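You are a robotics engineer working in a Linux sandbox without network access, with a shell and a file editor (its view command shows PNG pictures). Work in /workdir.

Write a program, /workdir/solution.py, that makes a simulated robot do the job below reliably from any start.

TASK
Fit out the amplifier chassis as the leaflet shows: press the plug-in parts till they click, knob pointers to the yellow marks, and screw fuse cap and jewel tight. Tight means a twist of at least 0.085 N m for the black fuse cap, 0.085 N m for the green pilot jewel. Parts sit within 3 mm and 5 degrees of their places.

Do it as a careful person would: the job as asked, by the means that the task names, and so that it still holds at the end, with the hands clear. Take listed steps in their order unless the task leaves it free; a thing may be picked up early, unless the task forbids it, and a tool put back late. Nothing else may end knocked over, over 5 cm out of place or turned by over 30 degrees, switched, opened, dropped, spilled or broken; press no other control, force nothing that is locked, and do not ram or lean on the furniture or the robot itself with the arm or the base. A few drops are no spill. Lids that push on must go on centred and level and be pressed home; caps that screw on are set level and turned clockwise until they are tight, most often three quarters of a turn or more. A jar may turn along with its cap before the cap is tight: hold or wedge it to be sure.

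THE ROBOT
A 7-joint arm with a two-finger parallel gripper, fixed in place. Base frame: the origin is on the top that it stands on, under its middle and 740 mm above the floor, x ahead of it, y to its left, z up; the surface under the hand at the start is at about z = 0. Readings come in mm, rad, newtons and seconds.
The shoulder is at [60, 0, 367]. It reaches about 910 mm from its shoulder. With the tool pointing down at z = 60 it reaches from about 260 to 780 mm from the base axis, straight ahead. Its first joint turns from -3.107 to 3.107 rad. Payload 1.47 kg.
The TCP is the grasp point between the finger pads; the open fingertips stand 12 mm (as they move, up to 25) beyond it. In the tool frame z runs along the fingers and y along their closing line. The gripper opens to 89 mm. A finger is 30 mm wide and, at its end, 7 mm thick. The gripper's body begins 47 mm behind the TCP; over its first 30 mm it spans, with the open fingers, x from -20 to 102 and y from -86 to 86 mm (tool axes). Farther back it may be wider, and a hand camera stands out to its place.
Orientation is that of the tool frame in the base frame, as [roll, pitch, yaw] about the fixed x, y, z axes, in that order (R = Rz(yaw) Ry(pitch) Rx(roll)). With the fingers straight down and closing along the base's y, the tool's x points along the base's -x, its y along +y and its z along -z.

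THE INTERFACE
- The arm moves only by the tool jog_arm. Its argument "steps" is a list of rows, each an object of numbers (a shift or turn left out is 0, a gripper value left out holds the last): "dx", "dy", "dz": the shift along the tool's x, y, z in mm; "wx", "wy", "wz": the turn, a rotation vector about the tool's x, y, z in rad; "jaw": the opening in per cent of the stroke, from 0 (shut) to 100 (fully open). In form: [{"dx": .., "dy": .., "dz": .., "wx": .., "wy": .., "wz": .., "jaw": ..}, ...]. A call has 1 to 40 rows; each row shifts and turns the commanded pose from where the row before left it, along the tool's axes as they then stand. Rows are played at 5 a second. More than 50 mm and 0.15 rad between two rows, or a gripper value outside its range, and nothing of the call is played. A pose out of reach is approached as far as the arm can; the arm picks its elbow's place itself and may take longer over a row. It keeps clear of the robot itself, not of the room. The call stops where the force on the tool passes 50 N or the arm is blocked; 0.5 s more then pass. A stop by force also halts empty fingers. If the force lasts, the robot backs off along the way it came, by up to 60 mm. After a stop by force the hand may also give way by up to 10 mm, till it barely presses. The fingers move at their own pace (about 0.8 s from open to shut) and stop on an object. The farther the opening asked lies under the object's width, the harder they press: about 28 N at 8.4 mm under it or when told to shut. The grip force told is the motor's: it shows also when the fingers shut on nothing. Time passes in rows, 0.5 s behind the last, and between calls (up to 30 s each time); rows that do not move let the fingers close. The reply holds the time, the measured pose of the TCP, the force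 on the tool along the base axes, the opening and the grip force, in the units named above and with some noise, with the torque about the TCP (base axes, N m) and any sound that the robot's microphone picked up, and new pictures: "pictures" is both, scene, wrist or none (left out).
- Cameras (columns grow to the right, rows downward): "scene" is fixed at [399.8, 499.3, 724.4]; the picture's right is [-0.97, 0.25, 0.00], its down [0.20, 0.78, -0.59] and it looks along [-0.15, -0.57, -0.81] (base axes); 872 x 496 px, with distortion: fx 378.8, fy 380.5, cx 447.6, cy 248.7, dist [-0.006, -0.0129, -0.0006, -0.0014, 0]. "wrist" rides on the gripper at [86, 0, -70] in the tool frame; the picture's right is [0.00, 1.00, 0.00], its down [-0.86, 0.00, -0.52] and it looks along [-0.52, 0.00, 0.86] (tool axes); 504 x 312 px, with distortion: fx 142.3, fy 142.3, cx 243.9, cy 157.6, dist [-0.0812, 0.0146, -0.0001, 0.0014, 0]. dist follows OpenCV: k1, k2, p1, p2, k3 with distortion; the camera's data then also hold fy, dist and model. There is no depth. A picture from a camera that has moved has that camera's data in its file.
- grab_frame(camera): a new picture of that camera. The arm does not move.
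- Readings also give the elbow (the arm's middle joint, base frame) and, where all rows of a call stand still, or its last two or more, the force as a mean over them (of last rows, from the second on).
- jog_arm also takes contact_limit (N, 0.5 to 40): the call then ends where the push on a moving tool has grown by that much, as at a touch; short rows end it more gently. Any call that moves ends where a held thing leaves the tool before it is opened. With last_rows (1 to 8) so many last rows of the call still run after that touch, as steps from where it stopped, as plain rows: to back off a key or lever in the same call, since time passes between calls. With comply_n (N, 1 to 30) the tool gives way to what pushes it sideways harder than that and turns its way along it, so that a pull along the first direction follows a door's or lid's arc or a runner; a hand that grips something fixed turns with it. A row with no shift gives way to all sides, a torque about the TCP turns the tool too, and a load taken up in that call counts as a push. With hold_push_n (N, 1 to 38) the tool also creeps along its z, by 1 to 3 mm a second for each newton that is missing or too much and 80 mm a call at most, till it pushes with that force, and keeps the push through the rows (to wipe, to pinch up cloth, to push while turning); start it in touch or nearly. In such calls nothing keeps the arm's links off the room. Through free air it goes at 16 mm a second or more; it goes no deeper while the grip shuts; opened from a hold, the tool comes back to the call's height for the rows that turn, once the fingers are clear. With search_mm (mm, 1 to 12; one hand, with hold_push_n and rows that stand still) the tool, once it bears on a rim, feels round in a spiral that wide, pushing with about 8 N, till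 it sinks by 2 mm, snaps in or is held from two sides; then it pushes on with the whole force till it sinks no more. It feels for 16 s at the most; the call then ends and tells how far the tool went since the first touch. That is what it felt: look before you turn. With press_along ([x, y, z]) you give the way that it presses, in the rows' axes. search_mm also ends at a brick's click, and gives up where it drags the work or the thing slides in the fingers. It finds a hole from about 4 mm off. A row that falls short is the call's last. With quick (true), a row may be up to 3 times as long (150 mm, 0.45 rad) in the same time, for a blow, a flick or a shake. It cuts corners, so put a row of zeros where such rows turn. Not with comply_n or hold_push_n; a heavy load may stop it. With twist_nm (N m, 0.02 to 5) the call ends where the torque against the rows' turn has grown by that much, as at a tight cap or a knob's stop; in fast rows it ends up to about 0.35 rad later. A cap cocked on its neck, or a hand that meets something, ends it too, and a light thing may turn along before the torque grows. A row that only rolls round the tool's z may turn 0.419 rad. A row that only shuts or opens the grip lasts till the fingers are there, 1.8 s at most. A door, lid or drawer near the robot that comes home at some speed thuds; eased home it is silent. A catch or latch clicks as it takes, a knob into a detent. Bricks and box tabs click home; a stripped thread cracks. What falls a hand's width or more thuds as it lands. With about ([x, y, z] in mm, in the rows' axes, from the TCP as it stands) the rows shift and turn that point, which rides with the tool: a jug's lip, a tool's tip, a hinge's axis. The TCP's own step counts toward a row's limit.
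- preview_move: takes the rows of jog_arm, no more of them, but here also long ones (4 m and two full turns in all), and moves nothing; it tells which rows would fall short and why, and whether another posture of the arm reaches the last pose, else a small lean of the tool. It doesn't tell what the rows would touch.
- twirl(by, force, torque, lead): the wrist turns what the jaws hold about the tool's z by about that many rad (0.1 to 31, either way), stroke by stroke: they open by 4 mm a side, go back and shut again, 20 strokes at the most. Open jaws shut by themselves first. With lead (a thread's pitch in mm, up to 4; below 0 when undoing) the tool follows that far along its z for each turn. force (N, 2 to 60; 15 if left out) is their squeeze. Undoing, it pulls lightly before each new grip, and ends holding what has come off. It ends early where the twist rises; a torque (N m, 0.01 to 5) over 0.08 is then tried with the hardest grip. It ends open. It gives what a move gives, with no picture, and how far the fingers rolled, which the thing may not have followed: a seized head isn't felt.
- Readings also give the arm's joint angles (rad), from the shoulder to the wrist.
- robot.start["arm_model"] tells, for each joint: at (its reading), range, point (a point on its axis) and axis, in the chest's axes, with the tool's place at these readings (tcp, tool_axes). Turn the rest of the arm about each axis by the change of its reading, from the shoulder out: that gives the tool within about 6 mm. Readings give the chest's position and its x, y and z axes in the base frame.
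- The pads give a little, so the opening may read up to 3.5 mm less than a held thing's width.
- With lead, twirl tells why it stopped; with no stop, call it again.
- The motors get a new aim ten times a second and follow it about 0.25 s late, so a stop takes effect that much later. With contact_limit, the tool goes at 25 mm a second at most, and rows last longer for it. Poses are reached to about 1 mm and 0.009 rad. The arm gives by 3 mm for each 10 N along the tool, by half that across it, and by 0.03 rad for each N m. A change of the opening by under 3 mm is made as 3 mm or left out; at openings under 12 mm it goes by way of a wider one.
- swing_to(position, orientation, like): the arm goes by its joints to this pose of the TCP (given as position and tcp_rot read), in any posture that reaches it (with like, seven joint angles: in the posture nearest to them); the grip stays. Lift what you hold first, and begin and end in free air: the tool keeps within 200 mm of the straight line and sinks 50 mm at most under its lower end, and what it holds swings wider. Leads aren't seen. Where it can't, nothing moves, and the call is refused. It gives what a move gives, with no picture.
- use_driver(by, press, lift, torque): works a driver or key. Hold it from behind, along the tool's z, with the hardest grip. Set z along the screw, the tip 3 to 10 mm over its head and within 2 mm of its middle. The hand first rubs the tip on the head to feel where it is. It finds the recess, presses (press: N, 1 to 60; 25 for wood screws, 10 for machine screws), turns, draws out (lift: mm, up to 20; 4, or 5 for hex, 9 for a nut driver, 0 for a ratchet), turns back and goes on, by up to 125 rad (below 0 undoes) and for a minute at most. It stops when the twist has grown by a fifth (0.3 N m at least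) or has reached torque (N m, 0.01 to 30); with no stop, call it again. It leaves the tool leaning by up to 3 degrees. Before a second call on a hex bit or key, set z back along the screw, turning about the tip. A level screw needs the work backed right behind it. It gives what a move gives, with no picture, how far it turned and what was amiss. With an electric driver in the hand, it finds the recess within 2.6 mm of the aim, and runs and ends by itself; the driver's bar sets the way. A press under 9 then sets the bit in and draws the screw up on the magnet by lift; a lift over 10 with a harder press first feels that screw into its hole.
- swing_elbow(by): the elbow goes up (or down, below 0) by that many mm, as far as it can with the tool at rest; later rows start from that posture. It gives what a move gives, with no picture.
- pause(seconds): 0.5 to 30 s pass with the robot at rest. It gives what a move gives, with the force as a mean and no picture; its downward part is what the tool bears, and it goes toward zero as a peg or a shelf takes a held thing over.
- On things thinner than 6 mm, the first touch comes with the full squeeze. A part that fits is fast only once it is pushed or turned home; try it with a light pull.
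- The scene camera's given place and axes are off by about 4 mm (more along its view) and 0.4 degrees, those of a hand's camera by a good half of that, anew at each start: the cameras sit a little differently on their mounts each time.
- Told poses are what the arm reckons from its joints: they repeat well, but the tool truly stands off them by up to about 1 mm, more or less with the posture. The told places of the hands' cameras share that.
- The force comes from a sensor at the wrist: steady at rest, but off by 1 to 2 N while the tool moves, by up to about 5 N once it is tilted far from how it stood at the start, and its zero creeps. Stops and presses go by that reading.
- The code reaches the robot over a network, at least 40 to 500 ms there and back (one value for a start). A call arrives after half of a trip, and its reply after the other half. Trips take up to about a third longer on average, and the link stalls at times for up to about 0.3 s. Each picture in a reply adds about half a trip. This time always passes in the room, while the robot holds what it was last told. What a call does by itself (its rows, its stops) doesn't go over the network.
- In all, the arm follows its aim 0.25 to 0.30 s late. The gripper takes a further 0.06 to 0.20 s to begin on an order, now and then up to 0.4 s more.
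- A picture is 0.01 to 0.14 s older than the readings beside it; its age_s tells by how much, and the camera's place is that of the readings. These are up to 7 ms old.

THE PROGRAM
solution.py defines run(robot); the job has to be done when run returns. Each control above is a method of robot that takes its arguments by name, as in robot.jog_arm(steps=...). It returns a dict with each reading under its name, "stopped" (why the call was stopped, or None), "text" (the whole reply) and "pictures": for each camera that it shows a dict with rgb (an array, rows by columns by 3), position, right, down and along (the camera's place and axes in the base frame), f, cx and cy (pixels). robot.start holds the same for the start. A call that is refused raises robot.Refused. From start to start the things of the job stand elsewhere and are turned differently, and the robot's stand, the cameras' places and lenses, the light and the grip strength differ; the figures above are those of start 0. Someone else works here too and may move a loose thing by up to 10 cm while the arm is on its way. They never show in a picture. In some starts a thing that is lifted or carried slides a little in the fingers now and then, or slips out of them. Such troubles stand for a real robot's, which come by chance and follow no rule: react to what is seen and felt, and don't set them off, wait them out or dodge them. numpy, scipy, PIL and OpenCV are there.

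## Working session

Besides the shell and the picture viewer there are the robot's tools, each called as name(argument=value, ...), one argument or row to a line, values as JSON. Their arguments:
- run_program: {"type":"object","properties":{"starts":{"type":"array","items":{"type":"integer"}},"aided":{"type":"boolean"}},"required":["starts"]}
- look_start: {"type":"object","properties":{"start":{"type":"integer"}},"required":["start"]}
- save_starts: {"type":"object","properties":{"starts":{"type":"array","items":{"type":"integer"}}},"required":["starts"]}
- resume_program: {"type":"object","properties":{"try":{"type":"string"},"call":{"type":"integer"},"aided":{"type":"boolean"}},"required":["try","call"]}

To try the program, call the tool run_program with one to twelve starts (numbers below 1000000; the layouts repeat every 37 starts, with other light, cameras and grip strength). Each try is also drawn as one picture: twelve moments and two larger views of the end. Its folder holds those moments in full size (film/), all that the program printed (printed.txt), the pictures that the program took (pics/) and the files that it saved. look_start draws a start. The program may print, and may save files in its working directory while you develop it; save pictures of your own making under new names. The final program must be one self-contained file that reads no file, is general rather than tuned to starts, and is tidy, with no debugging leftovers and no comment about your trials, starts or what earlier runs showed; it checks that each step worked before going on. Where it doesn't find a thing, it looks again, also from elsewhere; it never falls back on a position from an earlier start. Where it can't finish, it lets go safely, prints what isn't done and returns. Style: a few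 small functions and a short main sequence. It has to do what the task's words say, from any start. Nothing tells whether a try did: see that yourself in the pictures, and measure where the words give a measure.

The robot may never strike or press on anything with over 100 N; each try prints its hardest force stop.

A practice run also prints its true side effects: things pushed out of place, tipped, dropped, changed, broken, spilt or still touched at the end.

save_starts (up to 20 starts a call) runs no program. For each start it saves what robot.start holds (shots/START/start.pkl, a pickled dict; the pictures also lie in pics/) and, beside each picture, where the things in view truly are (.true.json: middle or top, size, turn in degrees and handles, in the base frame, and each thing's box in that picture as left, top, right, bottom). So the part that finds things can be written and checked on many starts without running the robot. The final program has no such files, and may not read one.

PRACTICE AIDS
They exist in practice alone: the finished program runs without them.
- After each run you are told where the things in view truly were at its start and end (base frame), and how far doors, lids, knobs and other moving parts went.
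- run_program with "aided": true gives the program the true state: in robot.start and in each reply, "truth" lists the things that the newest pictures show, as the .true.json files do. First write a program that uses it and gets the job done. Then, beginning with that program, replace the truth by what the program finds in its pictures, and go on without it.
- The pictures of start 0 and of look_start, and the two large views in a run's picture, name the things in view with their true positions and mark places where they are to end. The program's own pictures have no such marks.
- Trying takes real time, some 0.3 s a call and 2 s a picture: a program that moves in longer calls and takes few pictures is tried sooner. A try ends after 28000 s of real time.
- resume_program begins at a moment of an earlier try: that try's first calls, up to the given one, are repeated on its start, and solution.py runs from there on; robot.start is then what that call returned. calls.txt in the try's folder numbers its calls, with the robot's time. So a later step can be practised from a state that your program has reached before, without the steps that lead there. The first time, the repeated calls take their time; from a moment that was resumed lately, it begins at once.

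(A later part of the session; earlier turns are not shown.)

```bash
cd /workdir; cat src/c_view.py src/d_chassis.py src/e_parts.py src/f_bench.py
```

```text
# ---------------------------------------------------------------- pictures

DECK_TOP, BLOCK_FACE, PRINT, CLOTH, FIRST_KIND = range(1, 6)


def network(rgb, channels, layers, outputs, weights):
    """Runs a small convolutional network over a picture; its outputs are maps. The layers are
    b: a residual block, d: down to half the size, u: up again. The weights are signed bytes, packed."""
    stream = io.BytesIO(lzma.decompress(base64.b85decode("".join(weights.split()))))

    def take(*shape):
        return np.frombuffer(stream.read(np.prod(shape)), np.int8).reshape(shape) / np.float32(48)

    tones = np.log((np.pad(rgb, ((1, 1), (1, 1), (0, 0)), "edge") + np.float32(8)) / 128)
    tones = tones @ np.float32([[-1.2, 4.8, 0], [-0.4, -8.4, 1.5], [1.6, 3.6, 0]]) + np.float32([1.2, 0, 0])
    x = np.tensordot(sliding_window_view(tones, (4, 4), (0, 1))[::2, ::2], take(3, 4, 4, channels), 3) + take(channels)
    skipped = []
    for layer in layers:
        if layer == "d":
            skipped.append(x)
            x = cv2.resize(x, None, fx=0.5, fy=0.5)
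        elif layer == "u":
            x = (cv2.resize(x, None, fx=2, fy=2) + skipped.pop()) / 2
        else:
            hidden = np.maximum(np.tensordot(x, take(channels, channels), 1) + take(channels), 0)
            x = x + cv2.merge([cv2.filter2D(plane, -1, take(3, 3), borderType=cv2.BORDER_CONSTANT)
                               for plane in cv2.split(hidden)])
    return np.tensordot(x, take(channels, outputs), 1) + take(outputs)


class View:
    """A picture with its camera. mount corrects the camera's given place and axes."""

    def __init__(self, picture, mount=np.zeros(6)):
        self.rgb = picture["rgb"].astype(np.uint8)
        self.told_p = vec(*picture["position"])
        self.told_R = Rotation.from_matrix(vec(picture["right"], picture["down"], picture["along"]).T).as_matrix()
        self.f, self.middle = vec(picture["f"], picture.get("fy", picture["f"])), vec(picture["cx"], picture["cy"])
        self.dist, self.size = vec(*picture["dist"]), vec(*self.rgb.shape[1::-1])
        self.clear = np.ones(self.rgb.shape[:2], np.uint8)
        self.remount(mount)
        self.read()

    def read(self):
        """Notes, as bytes, the chance of each class at each pixel, and the lead of each kind of part over them."""
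        height, width = self.clear.shape
        maps = network(np.pad(self.rgb, ((0, -height % 16), (0, -width % 16), (0, 0)), "edge"), **CLASS_NET)
        chances = np.moveaxis(softmax(cv2.resize(maps, None, fx=2, fy=2)[:height, :width], -1), -1, 0).copy()
        self.classes = np.uint8(255 * chances[:FIRST_KIND])
        leads = np.arctanh(0.9 * (chances[FIRST_KIND:] - chances[:FIRST_KIND].sum(0)))
        self.evidence = dict(zip(KINDS, np.uint8(128.5 + 86 * leads)))

    def remount(self, mount):
        self.mount, self.p, self.R = mount, self.told_p + self.told_R @ mount[:3], self.told_R @ rotation(mount[3:])

    def project(self, points):
        """Columns and rows of points; points outside the field of view land outside the picture."""
        local = (points - self.p.astype(points.dtype)) @ self.R.astype(points.dtype)
        depth = np.maximum(local[..., 2], 1e-3)
        x, y = local[..., 0] / depth, local[..., 1] / depth
        k1, k2, p1, p2, k3, fx, fy, cx, cy = np.r_[self.dist, self.f, self.middle].tolist()
        r2 = np.minimum(x * x + y * y, 1.3 * float(norm(self.size / 2 / self.f)) ** 2)
        gain = 1 + r2 * (k1 + r2 * (k2 + r2 * k3)) + 2 * (p1 * np.clip(y, -3, 3) + p2 * np.clip(x, -3, 3))
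        return np.stack([(x * gain + p2 * r2) * fx + cx, (y * gain + p1 * r2) * fy + cy], -1)

    def pick(self, image, points):
        """Values of an image of this picture's size where the points show, zero outside it."""
        return sample(image, self.project(points))

    def outline(self, points, grow=0):
        """A mask of the pixels that the hull of the points covers, grown by some pixels."""
        mask = np.zeros_like(self.clear)
        ahead = points[unit(points - self.p) @ self.R[:, 2] > 0.15]
        if len(ahead) > 2:
            corners = cv2.convexHull(np.round(self.project(ahead)).astype(np.int32))
            cv2.fillConvexPoly(mask, corners, 1)
            if grow:
                cv2.polylines(mask, [corners], True, 1, 2 * grow)
        return mask > 0

    def hide(self, balls):
        """Marks what these balls cover as not to be trusted."""
        for ball in balls[(balls[:, :3] - self.p) @ self.R[:, 2] > balls[:, 3]]:
            sight = frame(ball[:3] - self.p, self.R[:, 0])
            self.clear[self.outline(ball[:3] + (ball[3] + 2) * heading(np.arange(12) * np.pi / 6) @ sight.T)] = 0


def sample(image, pixels):
    flat = np.clip(pixels, -9, 9999).astype(np.float32).reshape(-1, 2)
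    rows = np.concatenate([flat, np.zeros((1024 - len(flat) % 1024, 2), np.float32)]).reshape(-1, 1024, 2)
    values = cv2.remap(image, rows, None, cv2.INTER_LINEAR)
    return values.reshape((-1,) + image.shape[2:])[:len(flat)].reshape(pixels.shape[:-1] + image.shape[2:])


def disc(radius):
    return cv2.getStructuringElement(cv2.MORPH_ELLIPSE, (2 * radius + 1,) * 2)


def sheet(xs, ys, z):
    """A level sheet of points, x growing to the right and y downward."""
    return np.stack(np.broadcast_arrays(xs, ys[:, None], z), -1)


def overhead(views, label, points):
    """The chance of a class at the points, the nearest views counting most."""
    total, weights = 0, 1e-12
    for view in views:
        pixels = view.project(points.astype(np.float32))
        weight = sample(view.clear, pixels) * (200 / norm(points - view.p)) ** 6
        total, weights = total + weight * sample(view.classes[label], pixels), weights + weight
    return np.float32(total / weights / 255)

# ---------------------------------------------------------------- the chassis

DECK = 52.0
PREAMPS = [(-155, -2), (-100, -2), (-45, -2)]
OUTPUTS, RECTIFIER = [(-68, 65), (-3, 65)], (64, 65)
CLAMPS, LINK = [(22, -4), (87, -4)], (152, -10)
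SHAFTS, PILOT, FUSE = [(-155, -70), (-100, -70), (-45, -70), (10, -70)], (85, -70), (152, -70)


def ring(inner, outer):
    return lambda x, y: np.abs(np.hypot(x, y) - (inner + outer) / 2) < (outer - inner) / 2, outer + 3, outer + 3


def word(width):
    return lambda x, y: (np.abs(x) < width / 2) & (np.abs(y) < 2.25), width / 2 + 3, 5.25


ARROW = lambda x, y: (y < 3) & (np.abs(x) < (y + 6) / 2), 7.5, 7.5
MARKS = ([(vec(x, y, DECK + 7.3), ring(6.5, 13)) for x, y in PREAMPS]
         + [(vec(x, y, DECK + 12.6), ring(10, 17.5)) for x, y in OUTPUTS]
         + [(vec(x, y, DECK + 14), ring(15.7, 18.5)) for x, y in CLAMPS]
         + [(vec(x, y + 22.05, DECK), ARROW) for x, y in SHAFTS]
         + [(vec(x - 0.55, y - below, DECK), word(width)) for (x, y), below, width in zip(
             PREAMPS + OUTPUTS + [RECTIFIER, LINK] + SHAFTS + [PILOT, FUSE],
             [22.9] * 3 + [24.95] * 3 + [21.3] + [21.05] * 6, (27, 27, 27, 26, 26, 31, 14, 17, 19, 28, 29, 18, 17))])


def rough_chassis(views):
    """The chassis' place from pictures taken high above it, or None. Its back is toward the leaflet."""
    cells = sheet(np.arange(-500, 900, 4.0), np.arange(-800, 800, 4.0), DECK)
    deck = cv2.morphologyEx(np.uint8(overhead(views, DECK_TOP, cells) > 0.5), cv2.MORPH_OPEN, disc(2))
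    deck = cv2.morphologyEx(cv2.morphologyEx(deck, cv2.MORPH_CLOSE, disc(3)), cv2.MORPH_OPEN, disc(4))
    count, labels, stats, _ = cv2.connectedComponentsWithStats(deck)
    if count < 2:
        return None
    middle, size, angle = cv2.minAreaRect(np.float32(cells[labels == 1 + stats[1:, 4].argmax(), :2]))
    if np.abs(np.sort(size) - (200, 380)).max() > 35:
        return None
    places = [Place(*middle, np.radians(angle + 90 * (size[1] > size[0]) + flip)) for flip in (0, 180)]
    behind = grid(np.arange(-200, 200, 20), np.arange(230, 330, 20), [DECK])
    return max(places, key=lambda place: overhead(views, PRINT, place.put(behind)).mean())


def sight_mark(view, place, mark, reach):
    """The pixel at which a mark shows within reach mm of where it is expected, or None."""
    (centre, (inside, half_x, half_y)), n = mark, int(2 * reach)
    xs, ys = (np.arange(-int(2 * half) - n, int(2 * half) + n + 1) / 2 for half in (half_x, half_y))
    pixels = view.project(place.put(centre + sheet(xs, ys, 0)))
    blur = 0.8 / min(norm(pixels[0, 1] - pixels[0, 0]), norm(pixels[1, 0] - pixels[0, 0]))
    if blur > 3.6 or sample(view.clear, pixels[n:-n, n:-n]).min() < 1:
        return None
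    pattern = cv2.GaussianBlur(inside(*np.meshgrid(xs, ys)).astype(np.float32), (0, 0), blur)[n:-n, n:-n]
    match = cv2.matchTemplate(sample(view.rgb[..., 0].astype(np.float32), pixels), pattern, cv2.TM_CCOEFF_NORMED)
    row, column = np.unravel_index(match.argmax(), match.shape)
    if not (0 < row < 2 * n and 0 < column < 2 * n and match.max() > 0.78):
        return None
    peak = [i - n + (a - c) / (a - 2 * b + c) / 2
            for i, (a, b, c) in ((column, match[row, column - 1:column + 2]), (row, match[row - 1:row + 2, column]))]
    return view.project(place.put(centre + vec(*peak, 0) / 2))


def fit_chassis(views, place, reaches=(4, 2.5), calibrate=False):
    """The chassis' place from its marks, with the camera's mount if asked, and the number of marks that agree."""
    guess, mount, start = place.pose, views[0].mount, place.pose
    for reach in reaches:
        sights = [[(mark[0], pixel) for mark in MARKS
                   if (pixel := sight_mark(view, Place(*guess), mark, reach)) is not None] for view in views]
        if sum(map(len, sights)) < 3:
            return place, 0

        def misses(x):
            for view in views:
                view.remount(x[3:] if calibrate else mount)
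            miss = [view.project(Place(*x[:3]).put(np.array([s[0] for s in seen]))) - [s[1] for s in seen]
                    for view, seen in zip(views, sights) if seen]
            return np.r_[(x[:3] - start) * (0.01, 0.01, 3), x[3:] * vec(0.1, 0.1, 0.1, 50, 50, 50)[:len(x) - 3],
                         np.concatenate(miss).ravel()]

        fit = least_squares(misses, np.r_[guess, views[0].mount] if calibrate else guess, loss="cauchy", f_scale=0.5,
                            x_scale="jac")
        guess, miss = fit.x[:3], misses(fit.x)[len(fit.x):].reshape(-1, 2)
    return Place(*guess), int((norm(miss) < 0.8).sum())

# ---------------------------------------------------------------- the parts


class Kind:
    """A round part. profile gives its radius at some heights over its foot; grip is the height down to which the
    fingers reach when it is fitted, tilt that of its axis when it lies, sunk its depth in a block's hole,
    and rise how far it is lifted to clear its socket."""

    def __init__(self, name, profile, grip, tilt=90, sunk=0, rise=42):
        self.name, self.grip, self.tilt, self.sunk, self.rise = name, grip, np.radians(tilt), sunk, rise
        self.corners = vec((0, 0), *profile, (profile[-1][0], 0))
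        self.length, self.radius = self.corners.max(0)
        self.spans = [(a[0], b[0], max(a[1], b[1])) for a, b in zip(self.corners, self.corners[1:]) if b[0] > a[0]]
        heights = np.r_[self.corners[1:-1, 0], np.linspace(0.01, self.length - 0.01, 2 + int(self.length / 14))]
        radii = np.r_[self.corners[1:-1, 1], np.interp(heights[len(profile):], *self.corners.T)]
        self.skin = (heading(np.arange(12) * np.pi / 6)[:, None] * radii[:, None]
                     + np.outer(heights - self.length / 2, UP)).reshape(-1, 3)

    def drop(self, axes):
        """How far its lowest point lies under its middle."""
        rise = axes[..., 2:]
        return (self.corners[:, 1] * np.sqrt(np.abs(1 - rise ** 2)) - (self.corners[:, 0] - self.length / 2) * rise).max(-1)

    @functools.cache
    def surface(self, count):
        """Points spread over the part as it shows from +x, measured from its middle, and their normals,
        which are as long as the area that they stand for."""
        steps, t = np.diff(self.corners, axis=0), (np.arange(400) + 0.5) / 400
        line, slope = self.corners[:-1, None] + t[:, None] * steps[:, None], unit(steps)
        facing = np.where(np.abs(slope[:, 1]) < 0.15, 0.5, 1)
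        area = np.cumsum(2 * np.pi * line[..., 1] * (facing * norm(steps))[:, None] / len(t))
        piece, i = np.divmod(np.searchsorted(area, (np.arange(count) + 0.5) / count * area[-1]), len(t))
        outward = heading(wrap(2.39996 * np.arange(count)) * facing[piece])
        points = outward * line[piece, i, 1:] + np.outer(line[piece, i, 0] - self.length / 2, UP)
        normals = outward * slope[piece, :1] - np.outer(slope[piece, 1], UP)
        return np.float32(points), np.float32(normals * area[-1] / count)


KINDS = OUTPUT_VALVE, RECTIFIER_VALVE, CAPACITOR, PREAMP_VALVE, CAN, LINK_PLUG, CARTRIDGE, FUSE_CAP, BULB, JEWEL, KNOB = (
    Kind("output valve", [(0, 9.5), (12, 9.5), (12, 16), (36, 16), (78, 15.3), (88, 11), (93, 1)], 55, sunk=12),
    Kind("rectifier valve", [(0, 9.5), (12, 9.5), (12, 16), (36, 16), (45, 14.5), (66, 18.7), (86, 14), (95, 10), (99, 1)],
         54, tilt=86, sunk=12),
    Kind("capacitor", [(0, 15), (62, 15)], 38),
    Kind("preamp valve", [(0, 6), (7, 6), (8, 10.5), (46, 10.5), (53, 7), (59, 1)], 24, sunk=7),
    Kind("screening can", [(0, 14.4), (64, 14.4)], 40, rise=78),
    Kind("link plug", [(0, 6), (7, 6), (7, 12), (25, 12)], 11, sunk=7),
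    Kind("fuse", [(0, 3.2), (32, 3.2)], 21.5, sunk=13),
    Kind("fuse cap", [(0, 10.3), (28, 10.3)], 10),
    Kind("pilot bulb", [(0, 4.5), (12, 4.5), (17, 5.4), (22, 4), (24, 1)], 14, sunk=12),
    Kind("jewel", [(0, 12.4), (17, 12.4), (22, 11), (27, 7), (29, 1)], 6),
    Kind("knob", [(0, 14), (3, 14), (3, 11.3), (19, 10.5)], 6, tilt=99))


class Part:
    def __init__(self, kind, middle, axis=UP):
        self.kind, self.middle, self.axis, self.sureness = kind, middle, axis, 1.0

    def at(self, height):
        return self.middle + np.multiply.outer(height - self.kind.length / 2, self.axis)

    def solids(self):
        return [Cylinder(self.at(low), self.axis, high - low, radius) for low, high, radius in self.kind.spans]

    def hull(self):
        return self.middle + self.kind.skin @ frame(self.axis, SKEW).T

    def balls(self):
        radius = min(self.kind.radius, self.kind.length / 2)
        return np.c_[self.at(np.linspace(radius, self.kind.length - radius, 5)), np.full(5, self.kind.radius)]


# In the leaflet's order: the kind, its sockets, the height of its foot when it is home and that under which
# it has entered, and the push that it is given in the fingers.
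LEAFLET = [(OUTPUT_VALVE, OUTPUTS, 53.5, 60.5, 26), (RECTIFIER_VALVE, [RECTIFIER], 53.5, 60.5, 26),
           (CAPACITOR, CLAMPS, 51.6, 61, 12), (PREAMP_VALVE, PREAMPS, 52.4, 58.2, 26), (CAN, PREAMPS, 51.1, 55.5, 8),
           (LINK_PLUG, [LINK], 52.5, 57.8, 26), (CARTRIDGE, [FUSE], 51.5, 57, 0), (FUSE_CAP, [FUSE], 61.0, 66.5, 0),
           (BULB, [PILOT], 52.1, 59, 26), (JEWEL, [PILOT], 56.8, 62.5, 0), (KNOB, SHAFTS, 54.1, 63, 0)]

# ---------------------------------------------------------------- the bench round the chassis

BLOCK_TOP, BLOCK_HALF = 18.0, vec(85, 125)
HOLES = [[(PREAMP_VALVE, x, 28, 7.5) for x in (-57, 0, 57)],
         [(OUTPUT_VALVE, -57, 92, 11), (OUTPUT_VALVE, 0, 92, 11), (RECTIFIER_VALVE, 57, 92, 11),
          (LINK_PLUG, -57, -33, 7.5), (CARTRIDGE, -57, -93, 4), (BULB, 0, -93, 5.3)]]


class Heap:
    """A crumpled cloth, given by a mask of its footprint over a grid of 4 mm from corner."""

    def __init__(self, mask, place, corner):
        self.place, self.corner = place, corner
        self.map = 4 * (cv2.distanceTransform(1 - mask, cv2.DIST_L2, 5) - cv2.distanceTransform(mask, cv2.DIST_L2, 5))
        cells = place.put(np.c_[12 * np.argwhere(mask[::3, ::3])[:, ::-1] + corner, np.full(mask[::3, ::3].sum(), 18)])
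        self.balls = np.c_[cells, np.full(len(cells), 9)]
        self.centre, self.half = cells.mean(0), np.ptp(cells, axis=0) * 0.7 + 80 * UP

    def distance(self, points):
        cells = np.clip((self.place.take(points)[..., :2] - self.corner) / 4, 0, vec(*self.map.shape[::-1]) - 1)
        return np.maximum(sample(self.map, cells) + np.maximum(points[..., 2] - 30, 0) / 2, points[..., 2] - 105)


def fit_border(image, axes, corner, start, half, edges):
    """The place of a rectangle that is lighter than its surroundings in a map with 2 mm cells from corner.
    edges are the outward directions of the sides that count."""
    t = np.linspace(-0.97, 0.97, 40)[:, None]
    rim = np.concatenate([(edge + t * vec(-edge[1], edge[0])) * half for edge in vec(*edges)])
    outward = np.repeat(vec(*edges), len(t), 0)

    def contrast(poses, reach):
        R = turn(2, poses[..., 2])[..., :2, :2]
        values = [sample(image, (poses[..., None, :2] + (rim + k * outward) @ np.swapaxes(R, -1, -2) - corner) / 2)
                  for k in np.linspace(-reach, reach, 6)]
        return np.tanh(sum(values[:3]) - sum(values[3:])).mean(-1)

    poses = vec(*start, 0) + grid([-20, 20], [-60, -20, 20, 60], [0])
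    for reach in (25, 8, 3):
        poses, scores = climb(lambda x: contrast(x, reach), poses, vec(0.6, 0.6, 0.003) * reach)
    x, y, yaw = poses[scores.argmax()]
    return Place(*axes.at(x, y, 0)[:2], axes.pose[2] + yaw), scores.max()


def leaflet_solids(front):
    """The tent-shaped leaflet whose front edge lies along the x of this place."""
    lean = turn(0, np.radians(-29))
    return [Box(front.put(lean @ vec(0, 6, 152)), (218, 8, 155), front.R @ lean), front.box((0, 150, 55), (218, 88, 55))]


class Bench:
    """What stands on the table besides the parts: the chassis, two blocks, the leaflet and cloths."""

    def __init__(self, views, chassis):
        self.chassis, corner = chassis, vec(-680, -300)
        points = chassis.put(sheet(np.arange(corner[0], 680, 2), np.arange(corner[1], 460, 2), BLOCK_TOP))
        faces = overhead(views, BLOCK_FACE, points)
        blocks = [fit_border(faces, chassis, corner, (x, 20), BLOCK_HALF, [(1, 0), (-1, 0), (0, 1), (0, -1)])
                  for x in (-310, 310)]
        front = fit_border(overhead(views, PRINT, points), chassis, corner, (0, 220), vec(210, 8), [(1, 0), (-1, 0), (0, -1)])
        self.blocks, self.scores = [block[0] for block in blocks], [blocks[0][1], blocks[1][1], front[1]]
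        self.front = Place(*front[0].at(0, -17, 0)[:2], front[0].pose[2])
        self.leaflet = leaflet_solids(self.front)
        self.body = [chassis.box((0, 0, DECK / 2), (190, 100, DECK / 2)), chassis.box((-151, 65, 74), (28, 29, 24)),
                     chassis.box((148, 65, 77), (35, 31, 25))]
        points = points[::2, ::2]
        apart = clearance(np.dstack([points, 0 * points[..., 0]])[..., None, :], self.leaflet + self.body + STAND) > 5
        mask = cv2.morphologyEx(np.uint8(apart & (overhead(views, CLOTH, points) > 0.3)), cv2.MORPH_OPEN, disc(2))
        count, labels, stats, _ = cv2.connectedComponentsWithStats(mask)
        self.cloths = [Heap(cv2.morphologyEx(cv2.dilate(np.uint8(labels == i), disc(2)), cv2.MORPH_CLOSE, disc(8)), chassis, corner)
                       for i in range(1, count) if stats[i, 4] > 400]
        self.slabs = [block.box((0, 0, BLOCK_TOP / 2), (*BLOCK_HALF, BLOCK_TOP / 2)) for block in self.blocks]
        self.holes = [(kind, block.at(x, y, BLOCK_TOP), radius)
                      for block, holes in zip(self.blocks, HOLES) for kind, x, y, radius in holes]
        self.holes += [(kind, chassis.at(*socket, home + 1.5 + kind.sunk), 0) for kind, sockets, home, *_ in LEAFLET for socket in sockets]
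        self.sockets = [Cylinder(chassis.at(x, y, DECK), UP, height, radius) for places, height, radius in (
            (PREAMPS + [LINK], 8, 13), (OUTPUTS + [RECTIFIER], 13, 18), (CLAMPS, 14, 19), (SHAFTS, 17, 5),
            ([PILOT], 11, 11), ([FUSE], 18, 9)) for x, y in places]
        self.solids = self.body + self.slabs + self.leaflet + self.cloths
        self.ground = np.zeros((1000, 1000), np.float32)
        for solid in self.slabs + self.body + self.sockets:
            rim = solid.hull() - 1.5 * np.sign((solid.hull() - solid.centre) @ chassis.R) @ chassis.R.T
            corners = cv2.convexHull(np.int32(8 * (rim[:, :2] + 1000)))
            cv2.fillConvexPoly(self.ground, corners, solid.hull()[:, 2].max(), cv2.LINE_8, 4)

    def level(self, points):
        """The height of what lies under the points: table, block or chassis."""
        return sample(self.ground, (points[..., :2] + 1000) / 2)

    def headroom(self, view):
        """For each pixel, 255 less the height under which the bench's fittings or the hand hide things."""
        image = np.full_like(view.clear, 255)
        for solid in sorted(self.slabs + self.body + self.sockets, key=lambda solid: solid.hull()[:, 2].max()):
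            hull = solid.hull()
            image[view.outline(hull[hull[:, 2] > hull[:, 2].max() - 0.1])] = 255 - hull[:, 2].max()
        return image * view.clear

    def free_spots(self, near, solids):
        """Places on the table with room for a part and the hand, the best first."""
        spots = self.chassis.put(grid(np.arange(-500, 501, 20), np.arange(-190, 171, 20), [0]))
        room = clearance(np.c_[spots + 10 * UP, np.zeros(len(spots))][:, None], solids + STAND, 90)
        merit = room - 0.04 * norm(spots - near) - 0.2 * np.abs(norm(spots - SHOULDER * (1, 1, 0)) - 480)
        return spots[room > 52][thinned(spots[room > 52], merit[room > 52], 50, 8)]
```

```bash
cd /workdir; cat src/g_sight.py src/i_shop.py
```

```text
# ---------------------------------------------------------------- finding parts


def axis_of(poses):
    """The axes of poses (x, y, tilt, azimuth)."""
    return heading(poses[..., 3]) * np.sin(poses[..., 2:3]) + UP * np.cos(poses[..., 2:3])


LEAN_GAIN, VOTE = 0.04, 0.1


def thinned(points, scores, apart, most):
    """Indices of the best points that keep apart from each other."""
    kept, left = [], np.argsort(-scores)
    while len(left) and len(kept) < most:
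        kept.append(left[0])
        left = left[norm(points[left] - points[left[0]]) > apart]
    return np.array(kept, int)


class Search:
    """A search for parts in some views. What is known to be there is struck out of them."""

    def __init__(self, views, bench, known=()):
        self.views, self.bench, self.rooms = views, bench, [bench.headroom(view) for view in views]
        self.known, self.struck = known, {kind: [room.copy() for room in self.rooms] for kind in KINDS}
        for part in known:
            self.strike(part)

    def strike(self, part):
        for view, room in zip(self.views, self.struck[part.kind]):
            room[view.outline(part.hull(), 1)] = 0

    def says(self, points):
        """How much each view has a say about each point."""
        around = points[:, None] + vec((9, 9, 9), (-9, -9, 9), (9, -9, 0), (-9, 9, 0))
        weights = np.array([(view.pick(room, around) + around[..., 2] > 255).mean(1)
                            * (200 / np.maximum(norm(points - view.p), 170)) ** 2.5
                            for view, room in zip(self.views, self.rooms)])
        weights *= weights > 0.15 * weights.max(0)
        return weights / (weights.sum(0) + 0.1)

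    def hint(self, kind, points, weights):
        """How far the views agree that this kind is at the points."""
        return sum(weight * (view.pick(view.evidence[kind], points) / 128 - 1) * (view.pick(room, points) > 0)
                   for view, room, weight in zip(self.views, self.struck[kind], weights))

    def support(self, kind, middles, axes, weights, count):
        """The area over which the views agree with parts in these poses (sets, poses, 3), less that over which
        they disagree; and the area that the parts show. Both are in units of the part's size."""
        local, normals = kind.surface(count)
        total, area = np.zeros((2,) + middles.shape[:-1])
        for view, room, weight in zip(self.views, self.struck[kind], weights):
            near = weight > 0
            if near.any():
                R, offsets = np.float32(frame(axes[near], view.p - middles[near])), np.float32(view.p - middles[near])
                points = np.float32(middles[near])[..., None, :] + local @ np.swapaxes(R, -1, -2)
                pixels = view.project(points)
                sight = offsets[..., None, :] @ R - local
                facing = np.maximum(dot(sight, normals), 0) / norm(sight) ** 3 * dot(offsets, offsets).mean(-1)[:, None, None]
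                shown = facing * np.clip(points[..., 2] + sample(room, pixels) - 254, 0, 1)
                values = sample(view.evidence[kind], pixels) / np.float32(128) - 1
                total[near] += weight[near, None] * dot(shown, values)
                area[near] += weight[near, None] * (facing + shown).sum(-1) / 2
        return vec(total, area) / (2 * kind.radius * kind.length)

    def rested(self, kind, poses):
        """Middles and axes of parts in these poses (x, y, tilt, azimuth) that rest on their lowest points."""
        axes, places = axis_of(poses), poses[..., :3] * (1, 1, 0)
        skin = np.float32(kind.skin) @ np.float32(np.swapaxes(frame(axes, np.cross(UP, heading(poses[..., 3]))), -1, -2))
        lowest = skin[..., 2].min(-1, keepdims=True)
        ground = self.bench.level(np.float32(places)[..., None, :] + skin) * (skin[..., 2] < lowest + 1.5)
        return places + UP * (ground.max(-1, keepdims=True) - lowest), axes

    def rate(self, part):
        part.score, area = self.support(part.kind, part.middle[None, None], part.axis[None, None],
                                        self.says(part.middle[None]), 300)[:, 0, 0]
        part.sureness, part.area, part.vote = part.score / (area + 0.1), area, self.vote(part)
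        part.score += VOTE * part.vote * area
        return part

    def vote(self, part):
        """How strongly the looks of a part's ends say that its axis points to its top rather than its foot."""
        steps, total, weights = np.linspace(-0.92, 0.92, 24) * (part.kind.radius + 5), 0, 0.5
        for side in (-1, 1):
            end = part.middle + side * (part.kind.length / 2 - 3) * part.axis
            for view, room in zip(self.views, self.rooms):
                axes = frame(view.p - end, side * part.axis)
                facing, points = axes[:, 2] @ part.axis * side, end + sheet(steps, steps, 0) @ axes.T
                shown = (view.pick(room, points) + points[..., 2] > 255)[6:-6, 6:-6].mean()
                if facing > -0.25 and shown > 0.6 and norm(view.p - end) < 300:
                    patch = cv2.remap(view.rgb, np.float32(view.project(points)), None, cv2.INTER_CUBIC)
                    weight = (0.4 + max(facing, 0)) * min(180 / norm(view.p - end), 1) ** 2
                    total += weight * side * network(patch, **END_NET)[..., KINDS.index(part.kind)].mean()
                    weights += weight
        return total / weights

    def settle(self, kind, poses):
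        """The parts near these poses that suit the views best: resting so, or leaning if that is clearly better."""
        def leaning(rows):
            axes = unit(rows[..., 3:])
            hover = rows[..., 2:3] - kind.drop(axes)[..., None] - (0, BLOCK_TOP, DECK)
            return self.support(kind, rows[..., :3], axes, weights, 120)[0] - 0.015 * np.abs(hover).min(-1)

        weights = self.says(self.rested(kind, poses)[0])
        poses, score = climb(lambda x: self.support(kind, *self.rested(kind, x), weights, 120)[0], poses, vec(4, 4, 0, 0.2), 8, 16)
        resting = np.hstack(self.rested(kind, poses))
        free, gain = climb(leaning, resting, vec(4, 4, 4, 0.25, 0.25, 0.25), 12, 20)
        tilted = np.abs(np.arccos(unit(free[:, 3:])[:, 2]) - poses[:, 2]) > 0.2
        return [self.rate(Part(kind, row[:3], unit(row[3:])))
                for row in np.where((tilted & (gain > score + LEAN_GAIN))[:, None], free, resting)]

    def in_hole(self, kind, centre):
        middle = centre + UP * (kind.length / 2 - kind.sunk)
        weights = self.says(middle[None] + UP * kind.sunk)
        found = climb(lambda x: self.support(kind, x, 0 * x + UP, weights, 300)[0], middle[None], vec(1.2, 1.2, 0), 6, 12)[0][0]
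        return self.rate(Part(kind, found if norm(found - middle) < 4 else middle))

    def candidates(self, kind, spots, most):
        """The likeliest parts of a kind at the spots, which lie on the ground."""
        holes = [self.in_hole(kind, centre) for holder, centre, _ in self.bench.holes
                 if holder is kind and norm((spots - centre)[:, :2]).min() < 8
                 and not any(part.kind is kind and norm((part.middle - centre)[:2]) < 8 for part in self.known)]
        weights = self.says(spots + UP * kind.radius)
        hint = np.max([self.hint(kind, spots + UP * z, weights) for z in (kind.radius, kind.length / 2)], 0)
        best = thinned(spots[hint > -0.3], hint[hint > -0.3], kind.radius / 2, 12 * most)
        if not len(best):
            return holes
        spots, weights = spots[hint > -0.3][best], weights[:, hint > -0.3][:, best]
        ways = vec((0, 0), (np.pi, 0), *((kind.tilt, azimuth) for azimuth in np.arange(16) * np.pi / 8))
        poses = np.dstack(np.broadcast_arrays(*spots[:, :2].T[..., None], *ways.T))
        score, poses = self.support(kind, *self.rested(kind, poses), weights, 40)[0].ravel(), poses.reshape(-1, 4)
        poses = poses[thinned(np.c_[poses[:, :2], kind.length / 3 * axis_of(poses)], score, kind.length / 3, most)]
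        flipped = np.c_[poses[:, :2], np.where(poses[:, 2] == kind.tilt, kind.tilt, np.pi - poses[:, 2]), poses[:, 3] + np.pi]
        return holes + [part for part in self.settle(kind, np.r_[poses, flipped])
                        if not any(part.axis[2] > 0.9 and norm((part.middle - hole.middle)[:2]) < 6 for hole in holes)]

    def find(self, kind, count, area):
        """Up to count parts of a kind over the level points of area, best first."""
        options, found = self.candidates(kind, area + UP * self.bench.level(area)[:, None], 3 + 3 * count), []
        while options and len(found) < count:
            found.append(max(options, key=lambda part: part.score))
            self.strike(found[-1])
            options = [self.rate(part) for part in options
                       if len(found) < count and clearance(np.r_[part.middle, 0][None], found[-1].solids()) > 2]
        return found

# ---------------------------------------------------------------- knowing where things are

AIRSPACE = Box((0, 0, 55), (2000, 2000, 55))
DOUBTFUL, SURE = 0.08, 0.22


def patch_round(centre, radius):
    points = grid(*[np.arange(-radius, radius + 1, 5)] * 2, [0])
    return centre * (1, 1, 0) + points[norm(points) <= radius]


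class Scene:
    """What is known of the table, and the looking that keeps it true."""

    def __init__(self, arm):
        self.arm, self.mount = arm, np.zeros(6)
        self.first = View(arm.robot.start["pictures"]["wrist"])
        self.camera_p, self.camera_R = (self.first.told_p - arm.p) @ arm.R, arm.R.T @ self.first.told_R
        self.mask(self.first)
        self.bench, self.loose, self.fitted = None, [], []
        self.stale, self.vain_views = True, []

    def solids(self, *but):
        parts = [part for part in self.loose + self.fitted if part not in but]
        return self.bench.solids + self.bench.sockets + STAND + [solid for part in parts for solid in part.solids()]

    def mask(self, view):
        arm = self.arm
        view.hide(carried(np.r_[hand_balls(arm.opening), arm.load], arm.p, arm.R))
        view.clear[int(view.project(arm.p + arm.R @ vec(31, 0, -48))[1]):] = 0
        for solid in STAND:
            view.clear[view.outline(solid.hull(), 2)] = 0
        return view

    def snap(self):
        return self.mask(View(self.arm.robot.grab_frame(camera="wrist")["pictures"]["wrist"], self.mount))

    def look(self, sights, solids, facing=None):
        """A view from the first of the sights (camera's place, target) that the arm can get to, or None.
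        facing is about the way in which the top of the picture has to point."""
        arm = self.arm
        for camera, target in sights:
            R = frame(target - camera, heading(ROLLS[::2])) @ turn(1, np.radians(16))
            p = camera - R @ self.camera_p
            free = (hand_clearance(arm.opening, p, R, solids) > 8) & (R[:, 2, 2] < -0.2)
            free &= facing is None or R[:, :, 0] @ facing > 0.75
            ways = [arm.posture_for([pose], solids, arm.opening) for pose in zip(p[free], R[free])]
            for q, cost in sorted(ways, key=lambda way: way[1])[:2]:
                if q is not None and arm.swing(q, solids):
                    return self.snap()
        return None

    def look_down(self, camera, target, solids, facing=None):
        """A view from this place or, failing that, from one beside it."""
        offsets = grid([0, -70, 70, -140, 140], [0, -70, 70, -140, 140], [0])
        return self.look([(camera + offset, target) for offset in sorted(offsets, key=norm)[:21]], solids, facing)

    def chassis_guesses(self):
        """Yields rough places of the chassis, the known one first, each with the views that gave it."""
        if self.bench:
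            yield self.bench.chassis, []
        high = [self.first]
        for x, y in (330, 80), (330, -200), (250, 330), (450, 50):
            high += filter(None, [self.look_down(vec(x, y, 430), vec(x + 5, y, 0), [AIRSPACE])])
            if chassis := rough_chassis(high):
                yield chassis, high[1:]

    def find_chassis(self):
        """The chassis' place, the views that gave it and what to keep clear of.
        The views also tell how the camera sits on its mount."""
        for chassis, views in self.chassis_guesses():
            solids = [AIRSPACE, chassis.box((0, 330, 140), (260, 160, 140)),
                      chassis.box((0, 0, 0), (190, 100, 155 if self.fitted else 130))]
            views += filter(None, [self.look_down(chassis.at(x, 0, 260 if self.fitted else 235), chassis.at(0.9 * x, 0, DECK),
                                                  solids, chassis.R @ heading(np.radians(facing)))
                                   for x, facing in ((-110, 90), (-70, -90), (40, 0), (90, 90))])
            chassis, marks = fit_chassis(views, chassis, (9, 4, 2.5), calibrate=not self.bench)
            if marks > (8 if self.bench else 15):
                self.mount = views[0].mount
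                return chassis, views, solids
        raise Trouble("the chassis is not to be found")

    def survey(self, kinds):
        """Looks over the whole table for the bench and for loose parts of these kinds."""
        self.arm.jaws(FULL_OPENING)
        chassis, views, solids = self.find_chassis()
        for side, (x, y) in itertools.product((1, -1), ((130, 140), (300, 160), (460, 140), (460, -90), (340, 10), (230, -110))):
            x, y = vec(x, y) + CHANCE.uniform(-35, 35, 2) * bool(self.bench)
            target = chassis.at(side * (51 + 0.85 * x), 3 + 0.85 * y, 0)
            views += filter(None, [self.look_down(chassis.at(side * x, y, 240), target, solids)])
        if self.bench:
            for part in self.fitted:
                part.middle = chassis.put(self.bench.chassis.take(part.middle))
        self.bench, self.stale = Bench(views, chassis), False
        search = Search(views + self.vain_views[-8:], self.bench, self.fitted)
        area = chassis.put(grid(np.arange(-620, 620, 5), np.arange(-280, 300, 5), [0]))
        self.loose = [part for kind in KINDS if kind in kinds
                      for part in search.find(kind, kinds.count(kind), area) if part.sureness > 0]

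    def close_views(self, part):
        """Two views of a part from opposite sides: from its ends if it lies."""
        lying, solids, views = abs(part.axis[2]) < 0.8, self.solids(part), []
        outward = part.axis if lying else part.middle - SHOULDER
        azimuth = np.arctan2(outward[1], outward[0]) + (0 if lying else np.pi / 2) + CHANCE.uniform(-0.2, 0.2)
        swerve, rise, distance = grid(np.radians([0, 25, -25, 50, -50, 80, -80]), np.radians([48, 62, 78]), [165, 215]).T
        order = np.argsort(np.abs(swerve) + rise + distance / 120)
        for side in (0, np.pi):
            sights = np.cos(rise)[:, None] * heading(azimuth + side + swerve) + np.outer(np.sin(rise), UP)
            rays = part.middle + sights[:, None] * np.arange(15, 160, 8.0)[:, None]
            seen = clearance(np.dstack([rays, 0 * rays[..., 0]]), solids) > 4
            cameras = part.middle + sights * distance[:, None]
            views += filter(None, [self.look([(cameras[i], part.middle) for i in sorted(order, key=lambda i: not seen[i])],
                                             solids + [AIRSPACE])])
        return views

    def examine(self, guess):
        """Looks closely at a loose part and its neighbours. Gives the part as it is now, which may be elsewhere."""
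        self.arm.jaws(FULL_OPENING)
        for _ in range(3):
            views = self.close_views(guess)
            if not views:
                raise Trouble(f"the camera can't get at the {guess.kind.name}")
            self.loose.remove(guess)
            search = Search(views, self.bench, self.fitted + self.loose)
            found = search.find(guess.kind, 1, patch_round(guess.middle, 25))
            if not found or found[0].sureness < SURE:
                search = Search(views, self.bench, self.fitted + self.loose)
                found = search.find(guess.kind, 1, patch_round(guess.middle, 140))
            if not found or found[0].sureness < DOUBTFUL:
                self.stale, self.vain_views = True, self.vain_views + views
                raise Trouble(f"the {guess.kind.name} is not where it was seen")
            part = found[0]
            steady = norm(part.middle - guess.middle) < 20 and abs(part.axis @ guess.axis) > 0.7
            self.loose.append(guess := part)
            if steady:
                self.vain_views = []
                self.refresh_neighbours(part, views)
                return part
        raise Trouble(f"the {guess.kind.name} can't be made out")

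    def refresh_neighbours(self, part, views):
        for i, other in enumerate(self.loose):
            if other is not part and clearance(other.balls(), part.solids(), 99) < 40:
                search = Search(views, self.bench, [known for known in self.fitted + self.loose if known is not other])
                found = search.find(other.kind, 1, patch_round(other.middle, 15))
                if found and found[0].sureness > SURE:
                    self.loose[i] = found[0]

    def shows(self, view, part):
        """Whether a picture agrees with a part's place, as far as it shows it."""
        return Search([view], self.bench).rate(Part(part.kind, part.middle, part.axis)).sureness > -0.25

    def pointer(self, view, top):
        """The angle by which the knob with this top has to turn to point at its mark."""
        light = view.rgb.sum(-1, dtype=np.float32)

        def darkness(lines):
            along, across = heading(lines[..., 0]), heading(lines[..., 0] + np.pi / 2)
            points = (top + lines[..., 1:] * across)[..., None, :] + np.linspace(1.2, 9.3, 17)[:, None] * along[..., None, :]
            left, line, right = (view.pick(light, points + offset * across[..., None, :]) for offset in (-1.7, 0, 1.7))
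            return (1 - line / np.maximum(np.minimum(left, right), 1)).clip(-0.2).mean(-1) * (1 - 0.02 * lines[..., 1] ** 2)

        lines = grid(np.radians(np.arange(0, 360, 3)), np.arange(-2.5, 2.6, 0.25))
        best, contrast = climb(darkness, lines[[darkness(lines).argmax()]], vec(0.04, 0.2))
        if contrast[0] < 0.1:
            raise Trouble("the knob's pointer doesn't show")
        return wrap(self.bench.chassis.pose[2] + np.pi / 2 - best[0, 0])
```

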